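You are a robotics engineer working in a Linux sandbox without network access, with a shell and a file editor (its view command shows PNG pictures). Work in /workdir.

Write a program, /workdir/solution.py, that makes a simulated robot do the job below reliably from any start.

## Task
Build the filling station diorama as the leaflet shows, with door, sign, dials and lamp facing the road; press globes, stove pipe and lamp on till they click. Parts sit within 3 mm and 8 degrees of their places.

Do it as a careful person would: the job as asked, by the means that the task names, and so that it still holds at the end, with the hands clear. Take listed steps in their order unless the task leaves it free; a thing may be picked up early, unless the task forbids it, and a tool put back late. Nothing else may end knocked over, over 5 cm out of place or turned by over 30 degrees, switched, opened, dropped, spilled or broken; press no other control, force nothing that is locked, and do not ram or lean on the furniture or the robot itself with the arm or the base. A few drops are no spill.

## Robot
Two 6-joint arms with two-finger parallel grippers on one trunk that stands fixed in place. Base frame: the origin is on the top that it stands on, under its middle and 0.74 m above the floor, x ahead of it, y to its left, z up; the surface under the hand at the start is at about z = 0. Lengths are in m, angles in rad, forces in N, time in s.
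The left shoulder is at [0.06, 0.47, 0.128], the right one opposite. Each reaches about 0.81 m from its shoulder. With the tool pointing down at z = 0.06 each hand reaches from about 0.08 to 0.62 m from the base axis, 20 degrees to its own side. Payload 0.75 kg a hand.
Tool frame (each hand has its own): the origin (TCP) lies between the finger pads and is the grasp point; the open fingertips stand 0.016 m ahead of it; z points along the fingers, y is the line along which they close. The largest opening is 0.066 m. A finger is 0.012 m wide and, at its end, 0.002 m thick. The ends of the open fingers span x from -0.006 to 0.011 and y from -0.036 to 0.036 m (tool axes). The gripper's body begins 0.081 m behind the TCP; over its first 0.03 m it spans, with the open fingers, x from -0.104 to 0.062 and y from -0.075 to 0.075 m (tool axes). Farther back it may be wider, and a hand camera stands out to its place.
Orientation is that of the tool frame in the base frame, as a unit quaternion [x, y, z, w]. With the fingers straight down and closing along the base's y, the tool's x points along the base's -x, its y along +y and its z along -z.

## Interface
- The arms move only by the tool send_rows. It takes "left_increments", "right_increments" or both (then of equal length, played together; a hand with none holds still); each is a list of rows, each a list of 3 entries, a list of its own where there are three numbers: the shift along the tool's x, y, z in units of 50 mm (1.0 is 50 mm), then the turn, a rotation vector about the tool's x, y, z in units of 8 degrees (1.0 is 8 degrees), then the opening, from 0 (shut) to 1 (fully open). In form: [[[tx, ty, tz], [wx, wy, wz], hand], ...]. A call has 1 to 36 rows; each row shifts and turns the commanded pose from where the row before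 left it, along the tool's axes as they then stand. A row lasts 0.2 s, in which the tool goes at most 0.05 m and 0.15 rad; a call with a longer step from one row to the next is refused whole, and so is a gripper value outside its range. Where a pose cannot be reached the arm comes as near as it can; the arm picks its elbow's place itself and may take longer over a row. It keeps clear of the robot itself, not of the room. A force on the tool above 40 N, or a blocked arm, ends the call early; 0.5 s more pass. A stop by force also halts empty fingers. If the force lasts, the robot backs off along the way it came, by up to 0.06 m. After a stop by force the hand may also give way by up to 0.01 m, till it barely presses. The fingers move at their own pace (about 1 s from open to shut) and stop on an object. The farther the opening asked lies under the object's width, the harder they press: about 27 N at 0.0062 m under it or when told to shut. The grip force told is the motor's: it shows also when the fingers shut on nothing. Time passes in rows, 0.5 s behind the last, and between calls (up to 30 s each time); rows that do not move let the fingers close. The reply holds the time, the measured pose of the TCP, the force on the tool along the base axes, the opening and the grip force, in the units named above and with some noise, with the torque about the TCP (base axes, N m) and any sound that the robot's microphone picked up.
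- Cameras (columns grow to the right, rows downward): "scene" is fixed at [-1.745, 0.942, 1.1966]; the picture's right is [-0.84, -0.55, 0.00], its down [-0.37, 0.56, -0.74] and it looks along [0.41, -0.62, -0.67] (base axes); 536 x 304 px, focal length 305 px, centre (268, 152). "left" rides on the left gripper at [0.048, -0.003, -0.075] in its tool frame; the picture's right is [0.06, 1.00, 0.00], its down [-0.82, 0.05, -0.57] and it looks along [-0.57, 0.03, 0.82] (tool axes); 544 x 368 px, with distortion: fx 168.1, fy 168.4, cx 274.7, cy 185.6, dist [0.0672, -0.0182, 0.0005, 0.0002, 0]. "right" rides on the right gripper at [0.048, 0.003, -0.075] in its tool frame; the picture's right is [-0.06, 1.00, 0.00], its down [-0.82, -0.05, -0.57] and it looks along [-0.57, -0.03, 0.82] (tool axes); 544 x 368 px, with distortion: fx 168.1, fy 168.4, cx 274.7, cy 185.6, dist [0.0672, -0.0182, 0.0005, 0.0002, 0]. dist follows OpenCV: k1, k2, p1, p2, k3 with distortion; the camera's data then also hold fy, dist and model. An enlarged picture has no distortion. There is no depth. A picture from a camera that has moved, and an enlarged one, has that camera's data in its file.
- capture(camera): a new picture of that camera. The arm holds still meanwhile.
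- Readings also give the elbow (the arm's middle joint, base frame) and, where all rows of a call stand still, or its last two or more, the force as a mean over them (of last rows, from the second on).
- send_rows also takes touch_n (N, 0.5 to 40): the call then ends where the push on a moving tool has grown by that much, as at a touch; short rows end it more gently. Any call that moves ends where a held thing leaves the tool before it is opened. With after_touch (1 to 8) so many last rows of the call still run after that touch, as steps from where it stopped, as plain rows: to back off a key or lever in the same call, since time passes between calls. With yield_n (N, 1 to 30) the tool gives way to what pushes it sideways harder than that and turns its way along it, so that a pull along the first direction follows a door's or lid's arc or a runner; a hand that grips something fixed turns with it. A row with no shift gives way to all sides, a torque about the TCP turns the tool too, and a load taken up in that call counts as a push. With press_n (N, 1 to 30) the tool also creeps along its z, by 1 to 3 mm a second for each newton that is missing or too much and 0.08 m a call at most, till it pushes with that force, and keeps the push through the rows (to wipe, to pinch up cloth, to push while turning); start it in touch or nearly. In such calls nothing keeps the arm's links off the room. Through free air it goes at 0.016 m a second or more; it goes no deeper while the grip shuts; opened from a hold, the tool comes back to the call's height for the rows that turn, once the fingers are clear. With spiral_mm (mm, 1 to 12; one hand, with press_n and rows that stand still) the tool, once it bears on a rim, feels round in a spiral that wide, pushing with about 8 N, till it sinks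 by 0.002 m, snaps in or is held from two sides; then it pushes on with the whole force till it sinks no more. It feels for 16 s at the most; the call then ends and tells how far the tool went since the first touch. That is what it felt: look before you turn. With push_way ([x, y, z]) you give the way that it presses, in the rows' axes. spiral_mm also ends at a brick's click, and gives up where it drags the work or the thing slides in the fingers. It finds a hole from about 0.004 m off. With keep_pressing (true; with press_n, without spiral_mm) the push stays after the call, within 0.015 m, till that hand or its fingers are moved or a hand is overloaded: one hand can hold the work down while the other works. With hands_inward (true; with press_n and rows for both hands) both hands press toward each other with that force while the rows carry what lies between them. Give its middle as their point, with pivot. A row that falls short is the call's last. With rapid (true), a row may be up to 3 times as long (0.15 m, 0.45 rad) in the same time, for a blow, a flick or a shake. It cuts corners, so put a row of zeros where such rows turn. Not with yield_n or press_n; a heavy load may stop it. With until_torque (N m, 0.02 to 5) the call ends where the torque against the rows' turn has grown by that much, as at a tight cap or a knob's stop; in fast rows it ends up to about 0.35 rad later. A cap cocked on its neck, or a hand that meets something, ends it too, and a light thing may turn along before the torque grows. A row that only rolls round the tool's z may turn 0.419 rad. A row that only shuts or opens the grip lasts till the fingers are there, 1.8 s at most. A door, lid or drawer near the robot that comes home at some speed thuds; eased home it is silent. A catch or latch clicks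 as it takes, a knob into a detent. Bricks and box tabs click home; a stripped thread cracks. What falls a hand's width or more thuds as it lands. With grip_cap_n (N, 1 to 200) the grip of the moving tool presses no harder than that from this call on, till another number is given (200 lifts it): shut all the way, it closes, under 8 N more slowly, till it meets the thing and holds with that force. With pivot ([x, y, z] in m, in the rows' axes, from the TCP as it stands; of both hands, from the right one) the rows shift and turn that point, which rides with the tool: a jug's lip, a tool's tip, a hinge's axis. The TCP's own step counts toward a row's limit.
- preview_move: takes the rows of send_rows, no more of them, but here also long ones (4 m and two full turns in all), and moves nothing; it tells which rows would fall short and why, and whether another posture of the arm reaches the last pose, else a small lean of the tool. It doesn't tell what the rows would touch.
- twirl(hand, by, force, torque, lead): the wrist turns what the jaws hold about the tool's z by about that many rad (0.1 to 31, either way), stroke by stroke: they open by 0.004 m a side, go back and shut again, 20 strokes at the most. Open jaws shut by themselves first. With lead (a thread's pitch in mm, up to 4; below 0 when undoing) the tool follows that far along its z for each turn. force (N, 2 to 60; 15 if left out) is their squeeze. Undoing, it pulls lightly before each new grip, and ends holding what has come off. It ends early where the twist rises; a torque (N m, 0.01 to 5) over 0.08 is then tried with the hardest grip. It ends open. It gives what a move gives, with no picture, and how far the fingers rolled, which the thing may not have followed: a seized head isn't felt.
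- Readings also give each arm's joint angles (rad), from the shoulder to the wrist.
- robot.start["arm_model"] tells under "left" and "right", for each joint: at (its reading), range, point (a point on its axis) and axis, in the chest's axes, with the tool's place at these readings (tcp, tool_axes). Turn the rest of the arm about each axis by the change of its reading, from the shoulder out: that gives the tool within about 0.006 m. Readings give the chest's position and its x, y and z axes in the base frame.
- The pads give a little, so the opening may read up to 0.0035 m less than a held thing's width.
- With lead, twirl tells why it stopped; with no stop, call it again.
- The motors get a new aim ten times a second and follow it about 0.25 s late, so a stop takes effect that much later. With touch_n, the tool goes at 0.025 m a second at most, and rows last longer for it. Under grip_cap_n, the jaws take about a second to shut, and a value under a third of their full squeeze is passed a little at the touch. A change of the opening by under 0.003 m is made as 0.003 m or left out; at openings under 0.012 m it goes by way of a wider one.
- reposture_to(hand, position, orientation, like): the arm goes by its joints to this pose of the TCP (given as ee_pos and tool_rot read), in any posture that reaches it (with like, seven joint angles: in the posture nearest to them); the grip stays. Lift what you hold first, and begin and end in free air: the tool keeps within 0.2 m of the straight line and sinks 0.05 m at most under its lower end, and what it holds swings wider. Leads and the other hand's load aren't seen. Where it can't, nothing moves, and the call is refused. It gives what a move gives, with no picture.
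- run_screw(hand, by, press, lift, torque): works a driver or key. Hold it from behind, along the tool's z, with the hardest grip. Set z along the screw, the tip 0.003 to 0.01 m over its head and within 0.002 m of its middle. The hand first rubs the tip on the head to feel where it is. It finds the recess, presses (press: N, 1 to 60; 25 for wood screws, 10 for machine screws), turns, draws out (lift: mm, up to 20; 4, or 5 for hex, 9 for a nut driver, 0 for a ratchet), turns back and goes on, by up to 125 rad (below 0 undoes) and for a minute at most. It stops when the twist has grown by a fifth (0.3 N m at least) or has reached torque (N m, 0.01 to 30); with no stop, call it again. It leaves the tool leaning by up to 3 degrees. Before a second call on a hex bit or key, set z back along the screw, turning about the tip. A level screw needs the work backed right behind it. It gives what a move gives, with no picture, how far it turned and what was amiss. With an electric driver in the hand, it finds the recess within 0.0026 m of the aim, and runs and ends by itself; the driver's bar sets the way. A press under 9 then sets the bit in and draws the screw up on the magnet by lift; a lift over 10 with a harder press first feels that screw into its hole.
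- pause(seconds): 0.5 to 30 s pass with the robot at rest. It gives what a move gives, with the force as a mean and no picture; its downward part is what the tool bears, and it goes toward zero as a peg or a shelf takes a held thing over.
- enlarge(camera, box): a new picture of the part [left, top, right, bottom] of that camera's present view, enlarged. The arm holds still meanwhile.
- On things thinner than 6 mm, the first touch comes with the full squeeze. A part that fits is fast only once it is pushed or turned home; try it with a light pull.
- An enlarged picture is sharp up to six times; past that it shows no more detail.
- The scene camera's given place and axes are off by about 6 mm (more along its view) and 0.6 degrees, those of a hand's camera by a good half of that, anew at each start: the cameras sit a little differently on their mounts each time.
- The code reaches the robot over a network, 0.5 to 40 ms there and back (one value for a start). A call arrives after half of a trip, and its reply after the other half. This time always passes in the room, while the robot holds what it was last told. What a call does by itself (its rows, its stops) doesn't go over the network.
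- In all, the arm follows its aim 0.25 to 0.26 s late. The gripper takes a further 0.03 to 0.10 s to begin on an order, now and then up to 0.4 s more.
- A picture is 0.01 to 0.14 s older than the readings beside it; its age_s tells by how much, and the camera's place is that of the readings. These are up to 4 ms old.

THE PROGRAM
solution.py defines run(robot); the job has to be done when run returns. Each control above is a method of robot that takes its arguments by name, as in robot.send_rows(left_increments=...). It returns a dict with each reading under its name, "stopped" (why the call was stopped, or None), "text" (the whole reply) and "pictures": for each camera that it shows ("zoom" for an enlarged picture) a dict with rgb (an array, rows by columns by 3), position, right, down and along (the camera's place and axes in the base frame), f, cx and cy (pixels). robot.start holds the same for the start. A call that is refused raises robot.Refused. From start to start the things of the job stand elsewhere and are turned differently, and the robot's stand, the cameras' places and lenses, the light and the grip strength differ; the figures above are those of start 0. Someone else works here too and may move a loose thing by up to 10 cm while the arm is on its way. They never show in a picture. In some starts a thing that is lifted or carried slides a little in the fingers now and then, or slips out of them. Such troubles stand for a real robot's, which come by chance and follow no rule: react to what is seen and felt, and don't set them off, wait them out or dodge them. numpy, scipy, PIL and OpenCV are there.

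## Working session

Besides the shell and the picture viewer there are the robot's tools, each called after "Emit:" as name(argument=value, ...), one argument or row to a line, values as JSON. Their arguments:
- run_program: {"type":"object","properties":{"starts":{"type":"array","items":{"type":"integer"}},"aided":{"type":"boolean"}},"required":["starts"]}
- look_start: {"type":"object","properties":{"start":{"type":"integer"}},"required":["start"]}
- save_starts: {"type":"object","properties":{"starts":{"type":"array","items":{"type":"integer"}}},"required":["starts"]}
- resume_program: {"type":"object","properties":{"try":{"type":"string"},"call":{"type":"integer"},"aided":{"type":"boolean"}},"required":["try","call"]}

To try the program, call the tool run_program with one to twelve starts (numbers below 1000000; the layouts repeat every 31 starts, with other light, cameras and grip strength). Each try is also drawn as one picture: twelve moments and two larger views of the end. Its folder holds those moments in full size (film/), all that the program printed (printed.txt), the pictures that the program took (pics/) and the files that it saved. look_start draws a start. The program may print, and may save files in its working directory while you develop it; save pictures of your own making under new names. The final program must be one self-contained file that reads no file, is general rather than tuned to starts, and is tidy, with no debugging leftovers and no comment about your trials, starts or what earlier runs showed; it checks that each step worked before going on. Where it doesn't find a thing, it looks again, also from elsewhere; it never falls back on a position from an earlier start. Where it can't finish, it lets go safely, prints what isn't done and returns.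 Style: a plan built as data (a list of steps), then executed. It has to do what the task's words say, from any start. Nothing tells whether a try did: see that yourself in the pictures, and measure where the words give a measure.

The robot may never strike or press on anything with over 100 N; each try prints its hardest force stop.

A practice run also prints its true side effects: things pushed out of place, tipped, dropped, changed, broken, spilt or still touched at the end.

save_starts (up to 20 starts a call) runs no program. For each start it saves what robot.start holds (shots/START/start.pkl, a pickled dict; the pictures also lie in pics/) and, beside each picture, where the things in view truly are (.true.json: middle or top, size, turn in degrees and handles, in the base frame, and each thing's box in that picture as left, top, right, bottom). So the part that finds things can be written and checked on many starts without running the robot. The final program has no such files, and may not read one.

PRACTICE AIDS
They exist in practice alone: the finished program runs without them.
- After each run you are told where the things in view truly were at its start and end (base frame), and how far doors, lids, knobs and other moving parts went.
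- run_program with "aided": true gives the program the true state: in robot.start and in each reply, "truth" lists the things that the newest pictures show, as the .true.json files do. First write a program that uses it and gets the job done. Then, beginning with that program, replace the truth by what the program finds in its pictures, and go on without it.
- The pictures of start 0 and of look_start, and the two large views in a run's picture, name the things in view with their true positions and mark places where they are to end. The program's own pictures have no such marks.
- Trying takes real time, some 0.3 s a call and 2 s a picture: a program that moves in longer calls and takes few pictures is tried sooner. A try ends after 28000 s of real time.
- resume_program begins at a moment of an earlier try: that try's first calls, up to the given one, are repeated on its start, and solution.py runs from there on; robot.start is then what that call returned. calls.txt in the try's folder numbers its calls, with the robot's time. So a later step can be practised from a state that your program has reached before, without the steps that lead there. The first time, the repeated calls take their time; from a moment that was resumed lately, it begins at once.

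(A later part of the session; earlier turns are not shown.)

```bash
cd /workdir; cat src/00_head.py src/05_paints.py src/10_geom.py src/20_models.py src/25_kit.py
```

```text
"""Builds the filling station diorama with two arms and their hand cameras.

Every part is modelled as a few convex solids. The models are fitted to the edges in the hand
cameras' pictures: to find the parts, to measure how the arms truly stand, and to line a held part
up with its place. Grasps and regrasps are searched for with the arms' kinematics and a model of
the gripper. The job itself is the list PLAN at the end of the file.
"""
from dataclasses import dataclass, field
from functools import cached_property, lru_cache
from itertools import product

import cv2
import numpy as np
from scipy.linalg import block_diag
from scipy.spatial.transform import Rotation

MM = 0.001
DEG = np.pi / 180
X, Y, Z = np.eye(3)
HANDS = ("left", "right")



# Colour under good light; how much darker and brighter it may look (log units); how much of its
# saturation gloss may take away; how far its hue may stray; how much an edge of it is to be trusted.
PALETTE = {
    "table": ((210, 209, 202), 0.9, 0.25, 0.5, 0.045, 1.0),
    "mat": ((100, 130, 165), 0.7, 0.22, 0.15, 0.045, 1.0),
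    "paving": ((195, 194, 185), 0.6, 0.22, 0.5, 0.045, 1.0),
    "road": ((97, 98, 102), 0.55, 0.25, 0.5, 0.045, 1.0),
    "floor": ((155, 119, 83), 0.7, 0.22, 0.2, 0.05, 1.0),
    "grass": ((121, 142, 77), 0.6, 0.28, 0.2, 0.07, 0.3),
    "hedge": ((88, 106, 62), 1.1, 0.25, 0.3, 0.06, 1.0),
    "walnut": ((110, 68, 47), 1.2, 0.35, 0.7, 0.06, 1.0),
    "wood": ((165, 135, 92), 1.1, 0.25, 0.45, 0.05, 1.0),
    "oak": ((230, 190, 118), 0.9, 0.2, 0.35, 0.045, 1.0),
    "cream": ((205, 197, 168), 1.2, 0.22, 0.5, 0.05, 1.0),
    "white": ((225, 225, 217), 1.25, 0.2, 0.5, 0.06, 1.0),
    "grey": ((158, 159, 156), 1.0, 0.3, 0.5, 0.055, 1.0),
    "brick": ((150, 84, 62), 0.9, 0.3, 0.35, 0.055, 1.0),
    "green": ((55, 120, 84), 1.15, 0.3, 0.4, 0.1, 1.0),
    "glass": ((101, 130, 158), 1.1, 0.25, 0.3, 0.06, 1.0),
    "red": ((225, 58, 54), 1.2, 0.6, 0.68, 0.06, 1.0),
    "yellow": ((235, 190, 48), 1.1, 0.35, 0.5, 0.09, 1.0),
    "blue": ((46, 88, 205), 1.4, 0.3, 0.45, 0.06, 1.0),
    "black": ((52, 53, 55), 1.0, 0.45, 0.5, 0.07, 1.0),
    "hand": ((47, 47, 47), 1.0, 0.55, 0.5, 0.08, 1.0),
    "other": ((128, 128, 128), 3.0, 3.0, 0.0, 3.0, 0.0),
}
CHROMA = np.float32([[1, 0, -1], [-1, 2, -1]]).T / np.sqrt([2, 6], dtype=np.float32)


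def tone(rgb):
    """A colour as its brightness (log units) and two chromaticities."""
    mean = rgb.mean(-1, keepdims=True)
    return np.concatenate([np.log(mean + 12), rgb @ CHROMA / (mean + 3)], -1)


PAINTS = list(PALETTE)
PAINT_RGB = np.array([p[0] for p in PALETTE.values()], np.float32)
PAINT_TONE = tone(PAINT_RGB)
PAINT_HUE = np.arctan2(PAINT_TONE[:, 2], PAINT_TONE[:, 1])
PAINT_RANGE = np.float32(np.c_[[p[1:5] for p in PALETTE.values()], np.cos(PAINT_HUE), np.sin(PAINT_HUE),
                               np.hypot(PAINT_TONE[:, 1], PAINT_TONE[:, 2])])
PAINT_TRUST = np.array([p[5] for p in PALETTE.values()] + [0.8])
GROUND_PAINTS = [PAINTS.index(name) for name in ("table", "mat", "paving", "road")]


def likeness(tones, paint):
    """How well colours (as tones) suit the paints, from 0 to 1; paint -1 suits everything fairly."""
    level, a, b = np.moveaxis(tones - PAINT_TONE[paint], -1, 0)
    dark, bright, gloss, stray, cos, sin, saturation = np.moveaxis(PAINT_RANGE[paint], -1, 0)
    along, across = a * cos + b * sin, b * cos - a * sin
    grain = stray ** 2 + 9 * np.exp(-2 * tones[..., 0])
    faded = np.maximum(np.maximum(along, -gloss * saturation - along), 0)
    dimmed = np.maximum(np.maximum(level - bright, -dark - level), 0)
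    misfit = across ** 2 / grain + faded ** 2 / (grain + (0.12 * saturation) ** 2) + (dimmed / 0.22) ** 2
    return np.where(paint < 0, 0.6, np.exp(-0.5 * misfit))


# ---------------------------------------------------------------- poses (4 x 4 matrices)

def frame(rot=np.eye(3), pos=(0, 0, 0)):
    out = np.zeros(np.broadcast_shapes(rot.shape[:-2], np.shape(pos)[:-1]) + (4, 4))
    out[..., :3, :3], out[..., :3, 3], out[..., 3, 3] = rot, pos, 1
    return out


def shift(x=0.0, y=0.0, z=0.0):
    return frame(pos=(x, y, z))


def spin(vector):
    return cv2.Rodrigues(np.array(vector, float))[0]


def turn(axis, angle):
    return frame(spin(np.asarray(axis) * angle))


def rotvec(rot):
    return Rotation.from_matrix(rot[..., :3, :3]).as_rotvec()


def inv(pose):
    back = pose[..., :3, :3].swapaxes(-1, -2)
    return frame(back, -(back @ pose[..., :3, 3:])[..., 0])


def apply(pose, points):
    """One point or a list of them, moved by one pose or by each of a stack."""
    offset = pose[..., :3, 3] if np.ndim(points) == 1 else pose[..., None, :3, 3]
    return np.asarray(points) @ pose[..., :3, :3].swapaxes(-1, -2) + offset


def unit(v):
    return v / (np.linalg.norm(v, axis=-1, keepdims=True) + 1e-15)


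def norm(v):
    return float(np.linalg.norm(v))


def nudge(step, about):
    """The motion that shifts the point `about` by step[:3] and turns by step[3:] around it."""
    rot = spin(step[3:])
    return frame(rot, about + step[:3] - rot @ about)


def gap(new, old, about):
    """The step for which nudge(step, about) @ old is new."""
    move = new @ inv(old)
    return np.r_[apply(move, about) - about, rotvec(move)]


def carry(offset):
    """Turns a small step about one point into the same step about a point `offset` from it."""
    out = np.eye(6)
    out[:3, 3:] = np.cross(np.eye(3), offset).T
    return out


def spread(metres, degrees):
    """Covariance of a step, from its standard deviations."""
    return np.diag(np.r_[np.ones(3) * metres, np.ones(3) * degrees * DEG] ** 2)


# ---------------------------------------------------------------- convex solids and bodies

class Solid:
    """A convex solid spanned by a stack of rings (in mm), its edges rounded by `fillet`."""

    def __init__(self, rings, paint, fillet=0.0, crease=35.0, decal=False):
        v = np.asarray(rings, float) * MM
        nxt = np.roll(v, -1, axis=1)
        self.paint, self.fillet, self.decal = PAINTS.index(paint), fillet * MM, decal
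        self.points = v.reshape(-1, 3)
        self.middle = self.points.mean(0)
        self.radius = np.linalg.norm(self.points - self.middle, axis=1).max() + 2 * self.fillet
        sides = unit(np.cross(nxt[1:] - v[:-1], v[1:] - nxt[:-1]))
        caps = unit(np.cross(v - v.mean(1, keepdims=True), nxt - v).sum(1))[[0, -1]] * [[-1], [1]]
        if caps[1] @ (v[-1].mean(0) - v[0].mean(0)) < 0:
            sides, caps = -sides, -caps
        bands = np.concatenate([np.broadcast_to(caps[0], v[:1].shape), sides,
                                np.broadcast_to(caps[1], v[:1].shape)])
        edges = [np.stack([v, nxt, bands[:-1], bands[1:]], 2).reshape(-1, 4, 3),
                 np.stack([v[:-1], v[1:], np.roll(sides, 1, axis=1), sides], 2).reshape(-1, 4, 3)]
        self.edges = np.concatenate(edges)
        self.sharp = np.sum(self.edges[:, 2] * self.edges[:, 3], 1) < np.cos(crease * DEG)
        self.normals = np.concatenate([sides.reshape(-1, 3), caps])
        if fillet:
            bevels = unit(self.edges[self.sharp, 2] + self.edges[self.sharp, 3])
            self.normals = np.concatenate([self.normals, bevels])
        self.offsets = (self.normals @ self.points.T).max(1) + self.fillet
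        if decal:
            self.edges = np.stack([v[1], nxt[1], bands[-1], bands[-1]], 1)
            self.sharp = np.ones(len(self.edges), bool)

    def depth(self, points):
        """How far points lie outside the solid (a lower bound; negative inside)."""
        return (points @ self.normals.T - self.offsets).max(-1)


class Model:
    def __init__(self, solids):
        self.solids = solids
        self.firm = [s for s in solids if not s.decal]
        self.edges = np.concatenate([s.edges for s in solids])
        self.sharp = np.concatenate([s.sharp for s in solids])
        self.fillet = np.concatenate([np.full(len(s.edges), s.fillet) for s in solids])
        self.flat = np.concatenate([np.full(len(s.edges), s.decal) for s in solids])
        self.middles = np.array([s.middle for s in solids])
        self.radii = np.array([s.radius for s in solids])
        self.points = np.concatenate([s.points for s in self.firm])
        self.pad = np.concatenate([np.full(len(s.points), s.fillet) for s in self.firm])
        self.low = (self.points - self.pad[:, None]).min(0)
        self.high = (self.points + self.pad[:, None]).max(0)
        self.middle = (self.low + self.high) / 2
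        self.radius = np.linalg.norm(self.points - self.middle, axis=1).max() + self.pad.max()


@dataclass(eq=False)
class Body:
    model: Model
    pose: np.ndarray

    @property
    def middle(self):
        return apply(self.pose, self.model.middle)


def cast(bodies, eye, rays):
    """For unit rays from one point: distance, paint, normal and body number of what each hits."""
    count = len(rays)
    dist, paint = np.full(count, 9.0), np.full(count, -1)
    normal, owner = np.zeros((count, 3)), np.full(count, -1)
    for number, body in enumerate(bodies):
        rot, model = body.pose[:3, :3], body.model
        start, ways = (eye - body.pose[:3, 3]) @ rot, rays @ rot
        towards = model.middle - start
        if towards @ towards > model.radius ** 2 and \
                (ways @ towards).max(initial=0) ** 2 < towards @ towards - model.radius ** 2:
            continue
        towards = model.middles - start
        beyond = np.sum(towards ** 2, 1) - model.radii ** 2
        near = towards @ ways.T > np.where(beyond > 0, np.sqrt(np.abs(beyond)), -np.inf)[:, None]
        for k in np.flatnonzero(near.any(1)):
            solid, which = model.solids[k], np.flatnonzero(near[k])
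            slope = ways[which] @ solid.normals.T + 1e-14
            reach = (solid.offsets - solid.normals @ start) / slope
            entry = np.where(slope < 0, reach, -np.inf)
            face = entry.argmax(1)
            first = entry[np.arange(len(which)), face]
            hit = (first > 0) & (first < np.where(slope > 0, reach, np.inf).min(1)) & (first < dist[which])
            which = which[hit]
            dist[which], paint[which], owner[which] = first[hit], solid.paint, number
            normal[which] = solid.normals[face[hit]] @ rot.T
    return dist, paint, normal, owner


def clearance(bodies, points, horizon=0.03):
    """For each point the distance to the nearest body, capped at `horizon`."""
    out = np.full(len(points), horizon)
    centre = points.mean(0)
    extent = np.sqrt(np.sum((points - centre) ** 2, 1).max())
    for body in bodies:
        if norm(body.middle - centre) > extent + body.model.radius + horizon:
            continue
        local = (points - body.pose[:3, 3]) @ body.pose[:3, :3]
        close = np.flatnonzero(np.all((local > body.model.low - horizon) & (local < body.model.high + horizon), 1))
        if len(close):
            for solid in body.model.firm:
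                out[close] = np.minimum(out[close], solid.depth(local[close]))
    return out


def box(x, y, z, paint, fillet=0.0):
    """A box between the given bounds (mm); a single number stands for plus and minus that."""
    (x0, x1), (y0, y1), (z0, z1) = (np.sort(np.ones(2) * b if np.ndim(b) else [-b, b]) + [fillet, -fillet]
                                    for b in (x, y, z))
    ring = [(x0, y0), (x1, y0), (x1, y1), (x0, y1)]
    return Solid([[(*p, h) for p in ring] for h in (z0, z1)], paint, fillet)


def lathe(profile, paint, at=(0, 0, 0), sides=24, rot=np.eye(3), crease=35.0):
    """A solid of revolution from (radius, height) pairs; with four sides a square prism."""
    angle = (np.arange(sides) + 0.5) * 2 * np.pi / sides
    scale = np.sqrt(2) if sides == 4 else 1.0
    rings = [np.c_[scale * r * np.cos(angle), scale * r * np.sin(angle), np.full(sides, h)] for r, h in profile]
    return Solid(np.array(rings) @ rot.T + at, paint, crease=crease)


def rod(a, b, radius, paint):
    way = np.subtract(b, a)
    rot = Rotation.align_vectors([way], [Z])[0].as_matrix()
    return lathe([(radius, 0), (radius, norm(way))], paint, a, 12, rot, 100)


def decal(face, level, outline, paint, layer=1):
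    """A painted patch on a face ("+z", "-y" ...) at that level; outline: two spans, or a polygon."""
    if len(outline) == 2:
        (a0, a1), (b0, b1) = (b if np.ndim(b) else (-b, b) for b in outline)
        outline = [(a0, b0), (a1, b0), (a1, b1), (a0, b1)]
    axis, lift = "xyz".index(face[1]), (0.01 if face[0] == "+" else -0.01) * layer
    return Solid([np.insert(np.array(outline, float), axis, h, axis=1) for h in (level, level + lift)],
                 paint, decal=True)


def disc(a, b, radius):
    angle = np.arange(24) * np.pi / 12
    return np.c_[a + radius * np.cos(angle), b + radius * np.sin(angle)]



# ---------------------------------------------------------------- the kit, in mm
# Each model stands on z = 0 and faces -y, the side of the road.

def peg(x, y, z, radius, height, paint, nose=2.5, tip=0.55, sides=16):
    profile = [(radius, 0), (radius, height - nose), (radius * tip, height)]
    return lathe(profile, paint, (x, y, z), sides, crease=50)


def trough(x, y, z, length, width, wall, height, paint):
    """Four low walls round a slot of the given inner size."""
    a, b, up = length / 2, width / 2, (z, z + height)
    return [s for side in (-1, 1) for s in (
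        box((x - a - wall, x + a + wall), (y + side * b, y + side * (b + wall)), up, paint),
        box((x + side * a, x + side * (a + wall)), (y - b, y + b), up, paint))]


def table_model():
    return Model([box((-400, 700), 900, (-30, 0), "table")])


def board_model():
    return Model([box(390, 150, (-9, -0.3), "wood"), decal("+z", -0.3, (389.7, 149.7), "mat", 30)])


def base_model():
    top, tall, core, lip, slot = 16.14§, 75.65§, 4.92§, 8.95§, 2.97§
    cx, cy, sx, sy = -65.11§, 41.31§, 50.08§, 31.04§
    ex, ey = 138.27§, 88.62§
    solids = [box(140, 90, (0, top), "walnut", 1.5), decal("+z", top, (ex, ey), "paving"),
              decal("+z", top, (ex, (-ey, -70.37§)), "road", 2),
              decal("+z", top, ((-113.40§, -16.58§), (10.74§, 72.44§)), "floor", 2),
              decal("+z", top, ((-1.16§, ex), (27.67§, ey)), "grass", 2)]
    up, low = (top, top + tall), (top, top + 74.61§)
    pr, ph, pn, pt = 2.50§, 7.10§, 1.54§, 0.50§
    for a, b in product((-1, 1), repeat=2):
        x, y = cx + a * sx, cy + b * sy
        solids += [box((x - core, x + core), (y - core, y + core), up, "cream"), peg(x, y, up[1], pr, ph, "cream", pn, pt)]
        for side in (-1, 1):
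            solids += [box((x - a * core, x - a * lip), (y + side * slot, y + side * core), low, "cream"),
                       box((x + side * slot, x + side * core), (y - b * core, y - b * lip), low, "cream")]
    x, y, d, r, h, n, t = -65.05§, 44.11§, 12.99§, 2.29§, 7.94§, 1.57§, 0.59§
    solids += [peg(x + s * d, y, top, r, h, "white", n, t) for s in (-1, 1)]
    x, y, d, r, h, n, t = 55.07§, -45.86§, 44.14§, 2.97§, 7.82§, 2.43§, 0.63§
    solids += [peg(x + s * d, y, top, r, h, "white", n, t) for s in (-1, 1)]
    solids += [peg(31.95§, 46.20§, top, 3.91§, 7.93§, "white", 1.92§, 0.75§), peg(118.01§, 21.72§, top, 2.38§, 8.88§, "white", 0.75§, 0.75§)]
    return Model(solids + trough(80.10§, 75.37§, top, 77.88§, 5.37§, 1.73§, 8.90§, "hedge"))


def finger_model():
    """One finger in the tool's frame, shut."""
    rings = []
    for back, y1 in ((0, 1.44), (42, 21.2), (70, 29)):
        x0, x1, y0 = -1.1 - 0.39 * back, 8.9 + 0.19 * back, -0.2 + 0.11 * back
        rings.append([(x, y, 15 - back) for x, y in ((x0, y0), (x1, y0), (x1, y1), (x0, y1))])
    knuckle = lathe([(10.2, 6.5), (10.2, 30)], "other", (18.2, 0, -50.5), 12, spin(-X * np.pi / 2))
    return Model([Solid(rings, "hand"), knuckle, box((-29, 23), (6, 34), (-77, -45), "other")])


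def slab(length, height, paint, fillet):
    return box(length / 2, 2.5, (0, height), paint, fillet)


def back_model():
    return Model([slab(89.07§, 75.98§, "brick", 1.0)])


def side_model():
    w, z0, z1, rim, bar = 13.95§, 32.55§, 60.54§, 2.27§, 1.00§
    solids = [slab(51.08§, 76.09§, "brick", 1.0)]
    for face, level in (("-y", -2.5), ("+y", 2.5)):
        solids.append(decal(face, level, (w, (z0, z1)), "white"))
        middle = (z0 + z1) / 2
        solids += [decal(face, level, ((a * bar, a * (w - rim)), span), "glass", 2)
                   for a in (-1, 1) for span in ((z0 + rim, middle - bar), (middle + bar, z1 - rim))]
    return Model(solids)


def front_model():
    w, sill, head, x0, x1 = 44.48§, 23.54§, 60.18§, -35.22§, 9.18§
    spans = [(w, (0, sill)), (w, (head, 75.89§)), ((-w, x0), (sill, head)), ((x1, w), (sill, head)),
             ((-14.96§, -12.51§), (sill, head))]
    return Model([box(x, 2.5, z, "green") for x, z in spans]
                 + [decal("-y", -2.5, ((13.43§, 36.79§), (1.70§, 58.29§)), "white"),
                    decal("-y", -2.5, ((17.31§, 32.79§), (31.36§, 53.60§)), "glass", 2),
                    decal("-y", -2.5, (39.20§, (63.36§, 72.77§)), "white"),
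                    decal("-y", -2.5, (37.10§, (66.97§, 69.34§)), "red", 2)])


def sign_model():
    return Model([slab(72, 30, "grey", 1.0), decal("-y", -2.5, (35.05§, (9.69§, 29.48§)), "red"),
                  decal("-y", -2.5, (33.44§, (10.99§, 27.45§)), "white", 2)])


def fence_model():
    w, half, top, sill = 37.98§, 2.95§, 39.90§, 12.11§
    pickets = [box((x - half, x + half), 2.45, (sill - 1, top), "white", 0.8) for x in np.linspace(half - w, w - half, 8)]
    return Model(pickets + [box(w, 2.5, (0, sill), "white", 0.8), box(w, 2.5, (28.14§, 34.03§), "white", 0.5)])


def counter_model():
    z, r, d = 28.53§, 2.80§, 13
    return Model([box(21.96§, 8.97§, (0, z), "walnut", 0.5), box(23.01§, 10.08§, (z, 30.32§), "oak", 0.5)]
                 + [decal("-z", 0, disc(s * d, 0, r), "black") for s in (-1, 1)])


def roof_model():
    top = 9.14§
    x, y, a, b, h = -9.07§, 11.14§, 16.93§, 12.93§, 22.00§
    c, d, e = 0.70§, 14.43§, 10.41§
    return Model([box(60.06§, 40.78§, (0, top), "cream", 0.6), decal("+z", top, (57.98§, 38.90§), "road"),
                  box((x - a, x + a), (y - b, y + b), (top, h), "cream", 0.8),
                  peg(40.04§, 20.06§, top, 2.42§, 7.92§, "cream", 1.75§, 0.56§)]
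                 + [decal("+z", h, ((x + s * c, x + s * d), (y - e, y + e)), "glass") for s in (-1, 1)]
                 + trough(-0.06§, -30.83§, top, 72.97§, 5.84§, 2.44§, 7.69§, "cream"))


def island_model():
    top, d, r, h, n, t = 10.76§, 23.04§, 3.99§, 9.20§, 2.21§, 0.71§
    first, width, pitch, z0, z1 = -53.20§, 13.08§, 21.34§, 1.95§, 9.18§
    return Model([box(54.95§, 14.87§, (0, top), "white", 1.5)] + [peg(s * d, 0, top, r, h, "white", n, t, 4) for s in (-1, 1)]
                 + [decal(face, 15 * s, ((-s * x, -s * (x + width)), (z0, z1)), "black")
                    for face, s in (("-y", -1), ("+y", 1)) for x in first + pitch * np.arange(5)])


def pump_model(paint):
    w, d, top, zc = 10.93§, 8.39§, 53.78§, 41.60§
    hose = [(w, -3.18§, 37.92§), (w, -3.29§, 24.38§), (w, 0.09§, 15.68§), (w, 2.84§, 28.59§), (w, 2.85§, 44.95§)]
    lw = 7.54§
    return Model([box(w, d, (0, top), paint, 1.2), peg(0, 0, top, 2.47§, 6.91§, paint, 1.45§, 0.50§),
                  decal("-y", -d, disc(0, zc, 8.50§), "black"), decal("-y", -d, disc(0, zc, 7.58§), "white", 2),
                  decal("-y", -d, (lw, (7.47§, 27.73§)), "white"), decal("-y", -d, (lw, (15.57§, 20.64§)), "black", 2),
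                  decal("-z", 0, (4, 4), "black")]
                 + [rod(a, b, 1.1, "black") for a, b in zip(hose, hose[1:])])


def drum_model():
    r, rib = 11.00§, 11.50§
    return Model([lathe([(r, 0), (r, 32.00§)], "blue"), decal("-z", 0, disc(0, 0, 4.5), "black")]
                 + [lathe([(rib, z), (rib, z + 1)], "blue") for z in (0.10§, 10.30§, 20.60§, 31.00§)])


def pipe_model():
    socket, shaft, cap, z0, z1 = 7.48§, 6.01§, 8.53§, 30.95§, 12.21§
    return Model([lathe([(socket, 0), (socket, 9.38§), (shaft, z1)], "black", crease=60),
                  lathe([(shaft, z1), (shaft, z0)], "black"),
                  lathe([(cap, z0), (cap, 32.60§), (1.03§, 37.21§)], "black")])


def lamp_model():
    foot, stem, pole, z0, z1, z2 = 7.91§, 6.43§, 3.01§, 14.63§, 42.21§, 92.06§
    reach, top, z3, z4 = -20.08§, 103.95§, 97.12§, 90.06§
    arm = [(0, 0, z2), (0, 0, 99.75§), (0, -4.62§, top), (0, -17.94§, 103.99§), (0, reach, 101.86§), (0, reach, z3)]
    return Model([lathe([(foot, 0), (foot, 10.12§), (stem, z0)], "green", crease=60),
                  lathe([(stem, z0), (stem, 38.18§), (pole, z1)], "green", crease=60),
                  lathe([(pole, z1), (pole, z2)], "green", sides=16),
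                  lathe([(8.97§, z4), (9.08§, 90.87§), (2.82§, z3)], "green", (0, reach, 0)),
                  lathe([(1.38§, 86.32§), (3.33§, 87.13§), (4.16§, z4)], "white", (0, reach, 0), 12),
                  decal("-z", 0, disc(0, 0, 3.68§), "black")]
                 + [rod(a, b, 1.89§, "green") for a, b in zip(arm, arm[1:])])


def globe_model():
    neck, z = 6.74§, 7.91§
    ball = [(neck, z), (9.02§, 12.17§), (10.08§, 16.00§), (9.51§, 20.84§), (6.71§, 24.71§), (2.45§, 26.55§), (0.3, 26.76§)]
    return Model([lathe([(6.71§, 0), (neck, z)], "white"), lathe(ball, "white", crease=80),
                  decal("-z", 0, disc(0, 0, 3.2), "grey")])


def rack_model(length):
    return Model([box(length / 2, (s * 3§, s * 8§), (0, 10§), "wood", 0.5) for s in (-1, 1)])


def keep_out_model():
    """The space behind the board in which the leaflet leans, and the wall."""
    steps = [box((-200, 290), (165 + 35 * k, 420), (-9, 45 + 50 * k), "other") for k in range(6)]
    return Model(steps + [box(900, (335, 420), (-9, 600), "other")])


def plinth_model():
    return Model([lathe([(105, 0), (105, 25)], "hand"), lathe([(80, 0), (80, 170)], "hand")])


BALL_RADIUS, BALL_HEIGHT = 10 * MM, 17 * MM
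UPRIGHT, UPSIDE_DOWN = np.eye(3), spin(X * np.pi)
ON_FACE, ON_BACK, ON_LEFT, ON_RIGHT = (spin(axis * np.pi / 2) for axis in (X, -X, -Y, Y))


@dataclass(eq=False)
class Kind:
    """What is known of a part beforehand. `turns`: in how many ways round it fits (0: any)."""
    model: Model
    rests: list
    turns: int
    ball: bool = False
    racked: bool = False

    def __post_init__(self):
        self.rests = np.array(self.rests)
        self.rack = rack_model(1.2 * self.model.high[0] / MM)


KINDS = {
    "front": Kind(front_model(), [UPRIGHT], 1, racked=True),
    "back": Kind(back_model(), [UPRIGHT], 2, racked=True),
    "side": Kind(side_model(), [UPRIGHT], 2, racked=True),
    "sign": Kind(sign_model(), [UPRIGHT], 1, racked=True),
    "fence": Kind(fence_model(), [UPRIGHT], 2, racked=True),
    "counter": Kind(counter_model(), [UPRIGHT, ON_FACE, ON_LEFT, UPSIDE_DOWN], 2),
    "roof": Kind(roof_model(), [UPRIGHT], 1),
    "island": Kind(island_model(), [UPRIGHT], 2),
    "red pump": Kind(pump_model("red"), [UPRIGHT, ON_FACE, ON_BACK, ON_LEFT, ON_RIGHT], 1),
    "yellow pump": Kind(pump_model("yellow"), [UPRIGHT, ON_FACE, ON_BACK, ON_LEFT, ON_RIGHT], 1),
    "drum": Kind(drum_model(), [UPRIGHT, ON_FACE], 0),
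    "pipe": Kind(pipe_model(), [UPRIGHT, ON_FACE], 0),
    "lamp": Kind(lamp_model(), [UPRIGHT, ON_LEFT, ON_RIGHT], 1),
    "globe": Kind(globe_model(), [UPRIGHT, spin(X * 80 * DEG), UPSIDE_DOWN], 0, ball=True),
}
```

```bash
cd /workdir; cat src/30_vision.py src/35_detect.py
```

```text
# ---------------------------------------------------------------- pictures and edge fitting

class View:
    """One picture as a pinhole camera sees it; `pose` is the camera's place in the room."""

    def __init__(self, picture):
        rgb = picture["rgb"]
        self.size = np.array(rgb.shape[1::-1])
        self.f = float(picture["f"])
        self.centre = np.array([picture["cx"], picture["cy"]]) - 0.5
        if "dist" in picture:
            given = np.array([[self.f, 0, self.centre[0]], [0, picture["fy"], self.centre[1]], [0, 0, 1]])
            self.f *= 1.065
            plain = np.array([[self.f, 0, self.centre[0]], [0, self.f, self.centre[1]], [0, 0, 1]])
            maps = cv2.initUndistortRectifyMap(given, np.array(picture["dist"], float), None, plain,
                                               tuple(int(n) for n in self.size), cv2.CV_32FC1)
            rgb = cv2.remap(rgb, *maps, cv2.INTER_CUBIC, borderMode=cv2.BORDER_REPLICATE)
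        self.rgb = rgb
        self.soft = cv2.GaussianBlur(rgb.astype(np.float32), (0, 0), 0.7)
        self.margin = 3
        axes = np.stack([picture[k] for k in ("right", "down", "along")], 1)
        self.pose = frame(Rotation.from_matrix(axes).as_matrix(), picture["position"])
        self.gain = np.ones(3, np.float32)
        self.arm, self.hand = None, []

    @property
    def eye(self):
        return self.pose[:3, 3]

    def project(self, points):
        local = (points - self.eye) @ self.pose[:3, :3]
        depth = np.maximum(local[..., 2:], 1e-4)
        return self.centre + self.f * local[..., :2] / depth, depth[..., 0]

    def rays(self, pixels):
        return unit(np.c_[(pixels - self.centre) / self.f, np.ones(len(pixels))]) @ self.pose[:3, :3].T

    def inside(self, pixels, margin=0):
        edge = self.margin + margin
        return np.all((pixels > edge) & (pixels < self.size - 1 - edge), -1)

    def colours(self, pixels):
        grid = np.asarray(pixels, np.float32).reshape(len(pixels), -1, 2)
        got = [cv2.remap(self.soft, grid[k:k + 30000], None, cv2.INTER_LINEAR, borderMode=cv2.BORDER_REPLICATE)
               for k in range(0, len(grid), 30000)]
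        return np.minimum(np.concatenate(got).reshape(*pixels.shape[:-1], 3) * self.gain, 255 * self.gain.min())

    def grid(self, step):
        u, v = np.meshgrid(*(np.arange(self.margin, n - self.margin, step, dtype=float) for n in self.size))
        return np.c_[u.ravel(), v.ravel()]

    def balance(self, bodies):
        """Sets exposure and white balance by the large level surfaces in view."""
        pixels = self.grid(14)
        _, paint, normal, _ = cast(bodies + self.hand, self.eye, self.rays(pixels))
        colours = self.soft[pixels[:, 1].astype(int), pixels[:, 0].astype(int)]
        use = np.isin(paint, GROUND_PAINTS) & (normal[:, 2] > 0.9) & (colours.max(1) < 250)
        if use.sum() > 15:
            ratio = np.log(PAINT_RGB[paint[use]] / (colours[use] + 1))
            level = ratio.mean(1, keepdims=True)
            self.gain = np.exp(np.percentile(level, 40) + np.median(ratio - level, 0)).astype(np.float32)


@dataclass
class Outline:
    """Points on a body's visible edges, with the picture's normal and the paint on either side."""
    points: np.ndarray
    normals: np.ndarray
    paints: np.ndarray
    weights: np.ndarray
    edge: np.ndarray
    part: np.ndarray


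def outline(view, body, others, spacing):
    model, rot = body.model, body.pose[:3, :3]
    to_camera = inv(view.pose) @ body.pose
    sight = apply(inv(body.pose), view.eye) - model.edges[:, 0]
    facing = np.einsum("eij,ej->ei", model.edges[:, 2:], sight) > model.fillet[:, None]
    rim = facing[:, 0] ^ facing[:, 1]
    edge = np.flatnonzero(rim | (facing[:, 0] & model.sharp))
    a, b = apply(to_camera, model.edges[edge, 0]), apply(to_camera, model.edges[edge, 1])
    low, high = -view.centre / view.f, (view.size - view.centre) / view.f
    walls = np.array([[1, 0, -low[0]], [-1, 0, high[0]], [0, 1, -low[1]], [0, -1, high[1]], [0, 0, 1]])
    at_a, at_b = (p @ walls.T - [0, 0, 0, 0, 0.02] for p in (a, b))
    cut = at_a / (at_a - at_b + 1e-15)
    t0, t1 = np.where(at_a < 0, cut, 0).max(1), np.where(at_b < 0, cut, 1).min(1)
    keep = (t1 > t0) & ~np.any((at_a < 0) & (at_b < 0), 1)
    edge, t0, t1, a, b = edge[keep], t0[keep], t1[keep], a[keep], b[keep]
    a, b = a + t0[:, None] * (b - a), a + t1[:, None] * (b - a)
    along = view.f * (b[:, :2] / b[:, 2:] - a[:, :2] / a[:, 2:])
    length = np.linalg.norm(along, axis=1)
    count = np.floor(np.minimum(length / spacing, 3 * np.sqrt(length / spacing)) + (edge * 0.618) % 1).astype(int)
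    k = np.repeat(np.arange(len(edge)), count)
    s = (np.arange(len(k)) - np.repeat(np.cumsum(count) - count, count) + 0.5) / count[k]
    s = s * a[k, 2] / (s * a[k, 2] + (1 - s) * b[k, 2])
    part, edge = t0[k] + s * (t1 - t0)[k], edge[k]
    first, last, side, other = np.moveaxis(model.edges[edge], 1, 0)
    outward = unit(np.cross(last - first, sight[edge]))
    outward *= np.sign(np.sum(outward * (side + other), 1, keepdims=True))
    outward = np.where(rim[edge, None], outward, unit(side + other))
    points = first + part[:, None] * (last - first) + model.fillet[edge, None] * outward
    normals = unit(along[k, ::-1] * [1, -1])
    world = apply(body.pose, points)
    pixels, depth = view.project(world)
    aside = (1.8 + 0.12 * model.fillet[edge] * view.f / depth)[:, None] * normals
    probes = np.concatenate([pixels - aside, pixels + aside, pixels])
    dist, paint, normal, owner = (x.reshape(3, len(k), *x.shape[1:])
                                  for x in cast([body] + others + view.hand, view.eye, view.rays(probes)))
    reach = np.linalg.norm(world - view.eye, axis=1)
    hidden = (dist[2] < reach - 0.5 * MM - 2 * model.fillet[edge]) | np.any(owner[:2] > len(others), 0)
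    alike = paint[0] == paint[1]
    seam = alike & (np.sum(normal[0] * normal[1], 1) > 0.85) & (np.abs(dist[0] - dist[1]) < 4 * MM)
    keep = ~hidden & ~seam & np.any(owner[:2] == 0, 0) & view.inside(pixels)
    weights = np.where(alike, 0.4, 1.0) * np.where(rim[edge] | model.flat[edge], 1.0, 0.6)
    weights *= PAINT_TRUST[paint[:2]].min(0)
    keep &= weights > 0
    return Outline(points[keep], normals[keep], paint[:2].T[keep], weights[keep], edge[keep], part[keep])


def probe(view, pixels, line, reach):
    """Looks along each normal for edges between the expected paints: their offsets and merits."""
    steps = np.arange(-reach - 5, reach + 6)
    tangents = line.normals[:, ::-1] * [1, -1]
    spots = pixels[:, None] + steps[:, None] * line.normals[:, None]
    colours = sum(view.colours(spots + d * tangents[:, None]) for d in (-1.3, 0.0, 1.3)) / 3
    tones = tone(colours)
    root = np.power(colours + 6, 0.8)
    slope = np.linalg.norm(root[:, 2:] - root[:, :-2], axis=2)
    left, mid, right = slope[:, 3:-5], slope[:, 4:-4], slope[:, 5:-3]
    offsets = steps[5:-5] + np.clip(0.5 * (left - right) / np.minimum(left + right - 2 * mid, -1e-6), -0.5, 0.5)
    near = (tones[:, 2:-8] + tones[:, 3:-7]) / 2, (tones[:, 7:-3] + tones[:, 8:-2]) / 2
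    far = tones[:, :-10], tones[:, 10:]
    suits = [np.maximum(likeness(near[k], line.paints[:, k:k + 1]), 0.6 * likeness(far[k], line.paints[:, k:k + 1]))
             for k in (0, 1)]
    contrast = (near[1] - near[0]) ** 2 @ np.float32([3, 1, 1])
    merit = (mid >= left) & (mid > right) & view.inside(spots[:, 5:-5])
    merit = merit * mid ** 2 / (mid ** 2 + 2.2 ** 2) * contrast / (contrast + 0.07 ** 2)
    merit *= (0.12 + 0.88 * suits[0]) * (0.12 + 0.88 * suits[1])
    best = np.argsort(-merit, axis=1)[:, :4]
    return np.take_along_axis(offsets, best, 1), np.take_along_axis(merit, best, 1)


@dataclass
class Fit:
    move: np.ndarray
    cov: np.ndarray
    support: float
    count: int


def fit(views, bodies, others, about, cov, origin=np.eye(4), spacing=7.0, loosest=25.0):
    """Finds the rigid motion of `bodies` that lays their edges on those in the views.

    The motion is expected near `origin`, with covariance `cov` about the point `about`.
    `others` only hide things and give the background. `support` tells how much of the outline
    was found in the end."""
    prior, move, doubt = np.linalg.inv(cov), np.eye(4), cov
    posterior, support, count = cov, 0.0, 0
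    for stage in range(5):
        moved = [Body(b.model, move @ b.pose) for b in bodies]
        pivot = apply(move, about)
        rows = []
        for view, body in product(views, moved):
            line = outline(view, body, [b for b in moved if b is not body] + others, spacing)
            if not len(line.points):
                continue
            world = apply(body.pose, line.points)
            pixels, depth = view.project(world)
            pull = np.c_[line.normals * view.f, -np.sum(line.normals * (pixels - view.centre), 1)]
            pull = (pull / depth[:, None]) @ view.pose[:3, :3].T
            jac = np.c_[pull, np.cross(world - pivot, pull)]
            floor = np.hypot(0.6, 0.12 * MM * view.f / depth)
            loose = np.minimum(np.sqrt(np.sum((jac @ doubt) * jac, 1)), loosest)
            reach = int(np.percentile(loose, 85) * 2.5 + 4)
            rows.append((jac, *probe(view, pixels, line, reach), line.weights, floor, loose))
        if not rows:
            return Fit(move, cov, 0.0, 0)
        jac, offsets, merit, weights, floor, loose = (np.concatenate(x) for x in zip(*rows))
        away = gap(move, origin, apply(origin, about))
        step = np.zeros(6)
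        if stage == 0:
            step, loose = vote(jac, offsets, merit, weights, floor, away, cov)
        for share in (1.0, 0.7, 0.5, 0.3, 0.15, 0.0) if stage < 3 else (0.3, 0.0, 0.0):
            sigma = np.hypot(floor, share * loose)[:, None]
            miss = offsets - (jac @ step)[:, None]
            belief = merit * np.exp(-0.5 * (miss / (1.4 * sigma)) ** 2)
            belief /= belief.sum(1, keepdims=True) + 0.12
            trust = belief.sum(1) * weights / (4 * sigma[:, 0] ** 2)
            aim = np.sum(belief * offsets, 1) / (belief.sum(1) + 1e-9)
            posterior = np.linalg.inv(prior + (jac.T * trust) @ jac)
            step = posterior @ (jac.T @ (trust * aim) - prior @ away)
        found = np.max(merit * np.exp(-0.5 * (miss / (2 * sigma)) ** 2), 1)
        support, count = float(found @ weights / weights.sum()), len(weights)
        move = nudge(step, pivot) @ move
        doubt = 9 * posterior + 0.1 * np.outer(step, step)
        if stage and np.percentile(np.abs(jac @ step) / floor, 90) < 0.4:
            break
    return Fit(move, posterior, support, count)


def vote(jac, offsets, merit, weights, floor, away, cov):
    """Random search for the step that most edge points agree on, and how loosely it is known."""
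    rng = np.random.default_rng(0)
    some = rng.permutation(len(jac))[:260]
    root, prior = np.linalg.cholesky(cov), np.linalg.inv(cov)
    loose = np.sqrt(np.sum((jac @ cov) * jac, 1))
    steps, scale = np.array([np.zeros(6), -away]), 1.0
    for scale in (1.2, 0.5, 0.22, 0.1):
        tries = np.concatenate([steps, np.repeat(steps, 480 // len(steps), 0)
                                + scale * rng.normal(size=(480 // len(steps) * len(steps), 6)) @ root.T])
        sigma = np.hypot(floor, 0.3 * scale * loose)[some, None]
        miss = (offsets[some] - (tries @ jac[some].T)[..., None]).astype(np.float32)
        agree = np.max(merit[some] / (1 + (miss / sigma) ** 2), 2) @ weights[some] / weights[some].sum()
        agree -= 0.004 * np.sum(((tries + away) @ prior) * (tries + away), 1)
        steps = tries[np.argsort(-agree)[:12]]
    return steps[0], 0.12 * loose



# ---------------------------------------------------------------- the lie of the land

class Relief:
    """The height of the given bodies over each square millimetre of the table."""
    CORNER, SHAPE = np.array([-0.15, -0.8]), (1600, 900)
    MARGINS = np.array([0, 1, 2, 3, 5, 7, 10, 14])

    def __init__(self, bodies):
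        self.height = np.zeros(self.SHAPE, np.float32)
        tops = [(apply(b.pose, s.points), s.fillet) for b in bodies for s in b.model.firm]
        for points, fillet in sorted(tops, key=lambda top: top[0][:, 2].max() + top[1]):
            corners = (points[:, None, :2] + fillet * np.array([[1, 0], [0, 1], [-1, 0], [0, -1]])).reshape(-1, 2)
            hull = cv2.convexHull(np.int32((corners - self.CORNER) / MM * 16))
            cv2.fillConvexPoly(self.height, hull, float(points[:, 2].max() + fillet), shift=4)

    def cells(self, points):
        x, y = (np.clip(((points[..., k] - self.CORNER[k]) / MM + 0.5).astype(int), 0, self.SHAPE[1 - k] - 1)
                for k in (0, 1))
        return y, x

    def under(self, points):
        return self.height[self.cells(points)]

    @cached_property
    def swollen(self):
        """The relief grown sideways by each of the margins, and upward by half as much."""
        grown, layers = self.height, []
        for margin in range(self.MARGINS[-1] + 1):
            if margin in self.MARGINS:
                layers.append(grown + np.float32(margin * MM / 2))
            grown = cv2.dilate(grown, cv2.getStructuringElement((cv2.MORPH_CROSS, cv2.MORPH_RECT)[margin % 2], (3, 3)))
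        return np.stack(layers, -1)

    def room(self, points):
        """The margin that each point keeps from the relief; below zero if it lies inside."""
        clear = np.sum(points[..., 2:] > self.swollen[self.cells(points)], -1)
        return np.r_[-1, self.MARGINS][clear] * MM


@lru_cache(None)
def skin(model, count=200):
    """Points spread evenly over a model's surface, with their normals and paints, and its area."""
    rng = np.random.default_rng(0)
    body, hits, shadow = Body(model, np.eye(4)), [], []
    for way in unit(np.array([w for w in product((-1.0, 0.0, 1.0), repeat=3) if any(w)])):
        across = np.linalg.svd(way[None])[2][1:]
        eye = model.middle + 2.0 * way
        rays = unit(rng.uniform(-1, 1, (1500, 2)) @ across * model.radius - 2.0 * way)
        dist, paint, normal, owner = cast([body], eye, rays)
        hits.append(np.c_[eye + dist[:, None] * rays, normal, paint][owner == 0])
        shadow.append(np.mean(owner == 0) * 4 * model.radius ** 2)
    hits = rng.permutation(np.concatenate(hits))[:12 * count]
    chosen, far = [0], np.full(len(hits), np.inf)
    while len(chosen) < count:
        far = np.minimum(far, np.sum((hits[:, :3] - hits[chosen[-1], :3]) ** 2, 1))
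        chosen.append(int(far.argmax()))
    hits = hits[chosen]
    return hits[:, :3], hits[:, 3:6], hits[:, 6].astype(int), 4 * np.mean(shadow)


def settle(model, pose, ground, sway=16.0):
    """The pose near the given one in which a part comes to rest on the ground."""
    points = np.concatenate([model.points, skin(model)[0]])
    pad = np.r_[model.pad, np.zeros(len(points) - len(model.pad))]
    centre = skin(model)[0].mean(0)
    for span in (sway, sway / 3, sway / 9):
        tilts = np.array([(a, b, 0) for a, b in product(np.linspace(-span, span, 7) * DEG, repeat=2)])
        rots = Rotation.from_rotvec(tilts).as_matrix() @ pose[:3, :3]
        middle = apply(pose, centre)
        world = (points - centre) @ rots.transpose(0, 2, 1) + middle
        lift = (ground.under(world) + pad - world[..., 2]).max(1)
        best = np.argmin(lift + 2 * MM * np.sum(tilts ** 2, 1))
        pose = frame(rots[best], middle + lift[best] * Z - rots[best] @ centre)
    return pose


# ---------------------------------------------------------------- finding loose parts

class Clues:
    """What a view says for and against something standing in front of the known bodies."""
    STEP = 2

    def __init__(self, view, known):
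        self.view = view
        u, v = np.meshgrid(*(np.arange(0, n, self.STEP, dtype=float) for n in view.size))
        self.pixels = np.stack([u, v], -1)
        coarse = self.pixels[::2, ::2]
        dist, paint, _, _ = cast(known + view.hand, view.eye, view.rays(coarse.reshape(-1, 2) + 1))
        dist, paint = (np.kron(x.reshape(coarse.shape[:2]), np.ones((2, 2), int))[:len(u), :u.shape[1]]
                       for x in (dist, paint))
        self.dist = cv2.erode(dist, np.ones((3, 3)))
        self.plain = cv2.morphologyEx(np.float32(paint), cv2.MORPH_GRADIENT, np.ones((3, 3))) == 0
        self.tones = tone(view.colours(self.pixels))
        fits = [likeness(self.tones, np.roll(paint, by, axis)) for by, axis in product((-1, 1), (0, 1))]
        self.usual = np.maximum(np.max(fits, 0), np.where(self.plain, 0.25, 0.5))
        self.maps = {}

    def look_up(self, points):
        pixels, _ = self.view.project(points)
        u, v = (np.clip((pixels[..., k] / self.STEP + 0.5).astype(int), 0, self.dist.shape[1 - k] - 1) for k in (0, 1))
        open_to_view = np.linalg.norm(points - self.view.eye, axis=-1) < self.dist[v, u] + 8 * MM
        return v, u, self.view.inside(pixels) & open_to_view

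    def worth(self, points):
        """How much the view counts for things at these points, by how large they show."""
        return np.minimum(self.view.f * MM / np.linalg.norm(points - self.view.eye, axis=-1), 1.2) ** 2

    def evidence(self, model):
        """For each of a model's paints, how much better than the known bodies it explains each pixel."""
        if model not in self.maps:
            self.maps[model] = np.stack([likeness(self.tones, k) - self.usual for k in np.unique(skin(model)[2])], -1)
        return self.maps[model]

    def colour(self, model, poses, count=200):
        """For each pose the share of the part's picture that is better explained by it, less the rest."""
        points, normals, paints, _ = skin(model)
        points, normals, which = points[:count], normals[:count], np.unique(paints, return_inverse=True)[1][:count]
        world = apply(poses, points)
        facing = np.maximum(np.sum((normals @ poses[:, :3, :3].swapaxes(1, 2)) * unit(self.view.eye - world), -1), 0)
        v, u, seen = self.look_up(world)
        return 4 * np.mean(facing * seen * self.evidence(model)[v, u, which], 1)

    @cached_property
    def slope(self):
        light = cv2.GaussianBlur(tone(self.view.soft)[..., 0], (0, 0), 0.8)
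        return np.stack(np.gradient(light)[::-1], -1)

    @cached_property
    def busy(self):
        """How much edge there is round each pixel that the known bodies don't account for."""
        steep = np.sum(self.slope[::self.STEP, ::self.STEP] ** 2, -1)
        return cv2.GaussianBlur(self.plain * steep / (steep + 0.015 ** 2), (0, 0), self.view.f / 70)

    def ring(self, centres, radius):
        """How clearly the outline of a ball shows at each of the centres."""
        sight = unit(centres - self.view.eye)
        first = unit(np.cross(sight, self.view.pose[:3, 0]))
        angle = np.arange(16)[:, None] * np.pi / 8
        points = centres[:, None] + radius * (np.cos(angle) * first[:, None] + np.sin(angle) * np.cross(sight, first)[:, None])
        pixels, _ = self.view.project(points)
        outward = unit(pixels - pixels.mean(1, keepdims=True))
        u, v = (np.clip((pixels[..., k] + 0.5).astype(int), 0, self.view.size[k] - 1) for k in (0, 1))
        radial = np.sum(self.slope[v, u] * outward, -1) ** 2
        total = np.sum(self.slope[v, u] ** 2, -1)
        value = (1.6 * radial - 0.8 * total) / (total + 0.012 ** 2) - 0.1
        return np.mean(value * self.look_up(points)[2], 1)


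def by_colour(model, poses, clues, count=200):
    middles = apply(poses, model.middle)
    values = np.zeros(len(poses))
    for c in clues:
        shows = c.view.inside(c.view.project(middles)[0], -15)
        values[shows] += c.worth(middles[shows]) * c.colour(model, poses[shows], count)
    return values


def lowest(kind):
    """How far a part's middle lies above the ground in each way that it may rest."""
    return -np.array([((kind.model.points - kind.model.middle) @ r[2] - kind.model.pad).min() for r in kind.rests])


def resting(kind, rests, places, ground):
    """Poses of a part lying in the numbered ways with its middle over places (x, y, turn)."""
    rots = Rotation.from_euler("z", places[:, 2:]).as_matrix() @ kind.rests[rests]
    spots = (skin(kind.model)[0][:12] - kind.model.middle) @ rots[:, :2].swapaxes(1, 2) + places[:, None, :2]
    return frame(rots, np.c_[places[:, :2], ground.under(spots).mean(1) + lowest(kind)[rests]] - rots @ kind.model.middle)


def peaks(values, places, apart, count):
    """The numbers of the best few places that lie apart from one another."""
    values, chosen = values.copy(), []
    while len(chosen) < count and values.max(initial=-np.inf) > -np.inf:
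        chosen.append(int(values.argmax()))
        values[np.linalg.norm(places - places[chosen[-1]], axis=1) < apart] = -np.inf
    return chosen


def attitudes(kind, poses):
    """Numbers that are alike for poses in which a part looks alike."""
    across = poses[:, :3, 0]
    by_turns = [0 * across, across, np.c_[across ** 2, 1.4 * across * np.roll(across, 1, axis=1)]]
    return np.c_[poses[:, :3, 2], by_turns[kind.turns]]


def lattice(area, step):
    x, y = np.meshgrid(*(np.arange(low, high, step) for low, high in zip(*area)))
    return np.c_[x.ravel(), y.ravel()]


def guess_balls(kind, clues, area, ground, count):
    """Likely poses of a globe: where a ball's outline shows, with its neck any way round."""
    def centres(places):
        return np.c_[places, ground.under(places) + BALL_RADIUS]

    coarse = centres(lattice(area, 4.5 * MM))
    busy = 0
    for c in clues:
        v, u, seen = c.look_up(coarse)
        busy = np.maximum(busy, c.busy[v, u] * seen * np.minimum(2 * c.worth(coarse), 1))
    places = (coarse[np.argsort(-busy)[:1500], None, :2] + lattice([[-1.5, -1.5], [2, 2]], 1.5) * MM).reshape(-1, 2)
    balls = centres(places)
    values = sum(c.worth(balls) * c.ring(balls, BALL_RADIUS) for c in clues)
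    good = np.argsort(-values)[:600]
    values = values[good] + 0.5 * by_colour(kind.model, frame(pos=balls[good] - BALL_HEIGHT * Z), clues, 60)
    rots = [kind.rests[0], kind.rests[2]] + [spin(Z * a) @ kind.rests[1] for a in np.arange(10) * np.pi / 5]
    return [[frame(rot, balls[good[k]] - rot @ (BALL_HEIGHT * Z)) for rot in rots]
            for k in peaks(values, places[good], 15 * MM, count)]


def proposals(kind, clues, area, ground, rng, count=6000):
    """Ways and places to lie in that put some point of a part behind a pixel of its colour."""
    points, _, paints, _ = skin(kind.model)
    which = np.unique(paints, return_inverse=True)[1]
    pool = []
    for c in clues:
        strength = cv2.erode(c.evidence(kind.model), np.ones((2, 2))).reshape(*c.dist.shape, -1) * np.bincount(which) / len(which)
        v, u, paint = np.nonzero(strength > 0.02)
        rays = c.view.rays(c.pixels[v, u])
        spots = c.view.eye + rays * ((c.view.eye[2] - 0.025) / np.maximum(-rays[:, 2], 1e-3))[:, None]
        near = np.all((spots[:, :2] > area[0] - 0.06) & (spots[:, :2] < area[1] + 0.06), 1)
        near &= c.dist[v, u] > 0.8 * np.linalg.norm(spots - c.view.eye, axis=1)
        pool.append(np.c_[np.tile(c.view.eye, (len(u), 1)), rays, paint, strength[v, u, paint]][near])
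    pool = np.concatenate(pool)
    if not len(pool):
        return np.zeros(0, int), np.zeros((0, 3))
    pool = pool[rng.choice(len(pool), count, p=pool[:, 7] / pool[:, 7].sum())]
    eyes, rays, paint = pool[:, :3], pool[:, 3:6], pool[:, 6].astype(int)
    first = np.searchsorted(np.sort(which), paint)
    anchors = points[np.argsort(which)[first + rng.integers(np.bincount(which)[paint])]] - kind.model.middle
    rests, turns = rng.integers(len(kind.rests), size=count), rng.uniform(-np.pi, np.pi, (count, 1))
    anchors = (Rotation.from_euler("z", turns).as_matrix() @ kind.rests[rests] @ anchors[..., None])[..., 0]
    floor = 0.0
    for _ in range(2):
        height = floor + lowest(kind)[rests] + anchors[:, 2]
        middles = eyes + rays * ((height - eyes[:, 2]) / rays[:, 2])[:, None] - anchors
        floor = ground.under(middles)
    inside = np.all((middles[:, :2] > area[0]) & (middles[:, :2] < area[1]), 1)
    return rests[inside], np.c_[middles[:, :2], turns][inside]


def guess(kind, clues, area, ground, count):
    """Likely poses of a part by its colours, in groups that share a place."""
    if kind.ball:
        return guess_balls(kind, clues, area, ground, count)
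    rng, model, groups = np.random.default_rng(0), kind.model, []
    all_rests, all_places = proposals(kind, clues, area, ground, rng)
    if not len(all_rests):
        return groups
    all_values = by_colour(model, resting(kind, all_rests, all_places, ground), clues, 40)
    for k in peaks(all_values, all_places[:, :2], model.radius, count):
        near = np.linalg.norm(all_places[:, :2] - all_places[k, :2], axis=1) < model.radius
        rests, places, values = all_rests[near], all_places[near], all_values[near]
        poses = resting(kind, rests, places, ground)
        for jitter, points in ((1.2, 50), (0.8, 70), (0.45, 100), (0.25, 200)):
            keep = peaks(values, attitudes(kind, poses), 0.6, 12)
            rests, places = np.repeat(rests[keep], 300 // len(keep)), np.repeat(places[keep], 300 // len(keep), 0)
            noise = rng.normal(size=places.shape) * jitter * [4 * MM, 4 * MM, 6 * MM / model.radius]
            noise[::300 // len(keep)] = 0
            places = places + noise
            poses = resting(kind, rests, places, ground)
            values = by_colour(model, poses, clues, points)
        keep = peaks(values, attitudes(kind, poses), 0.6, 6)
        groups.append([poses[j] for j in keep if values[j] >= values[keep[0]] - 0.35 * abs(values[keep[0]])])
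    return groups


@dataclass
class Find:
    pose: np.ndarray
    cov: np.ndarray
    edges: float
    colour: float

    @property
    def merit(self):
        return self.edges + 0.5 * self.colour


def examine(kind, pose, clues, known, ground, doubt=(3 * MM, 8.0)):
    """Fits a part that rests on the ground to the views, beginning at the given pose."""
    views, model = [c.view for c in clues], kind.model
    shifts, turns = doubt
    for _ in range(2):
        body = Body(model, pose if kind.racked else settle(model, pose, ground))
        around = known + [Body(kind.rack, pose)] * kind.racked
        found = fit(views, [body], around, body.middle, spread([shifts, shifts, 0.8 * MM], [2, 2, turns]), spacing=5.0)
        pose, shifts, turns = found.move @ body.pose, 1.5 * MM, 3.0
        if found.support < 0.15:
            break
    points = apply(pose, skin(model)[0])
    shown = sum(c.worth(points[0]) * c.look_up(points)[2].mean() for c in clues)
    colour = by_colour(model, pose[None], clues)[0] / max(shown, 0.3)
    return Find(pose, found.cov, found.support * min(1.0, found.count / 25), colour)


def best_clues(model, pose, clues, count):
    points = apply(pose, skin(model)[0])
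    worth = np.array([c.worth(points[0]) * c.look_up(points)[2].mean() ** 2 for c in clues])
    return [clues[k] for k in np.argsort(-worth)[:count] if worth[k] > 0.3 * worth.max()]


def search(kind, clues, known, ground, area, count):
    """The best fit at each of the few most likely places in an area, best first."""
    finds = []
    for poses in guess(kind, clues, area, ground, count):
        near = best_clues(kind.model, poses[0], clues, 3)
        if near:
            finds.append(max((examine(kind, pose, near, known, ground) for pose in poses), key=lambda f: f.merit))
    return sorted(finds, key=lambda f: -f.merit)
```

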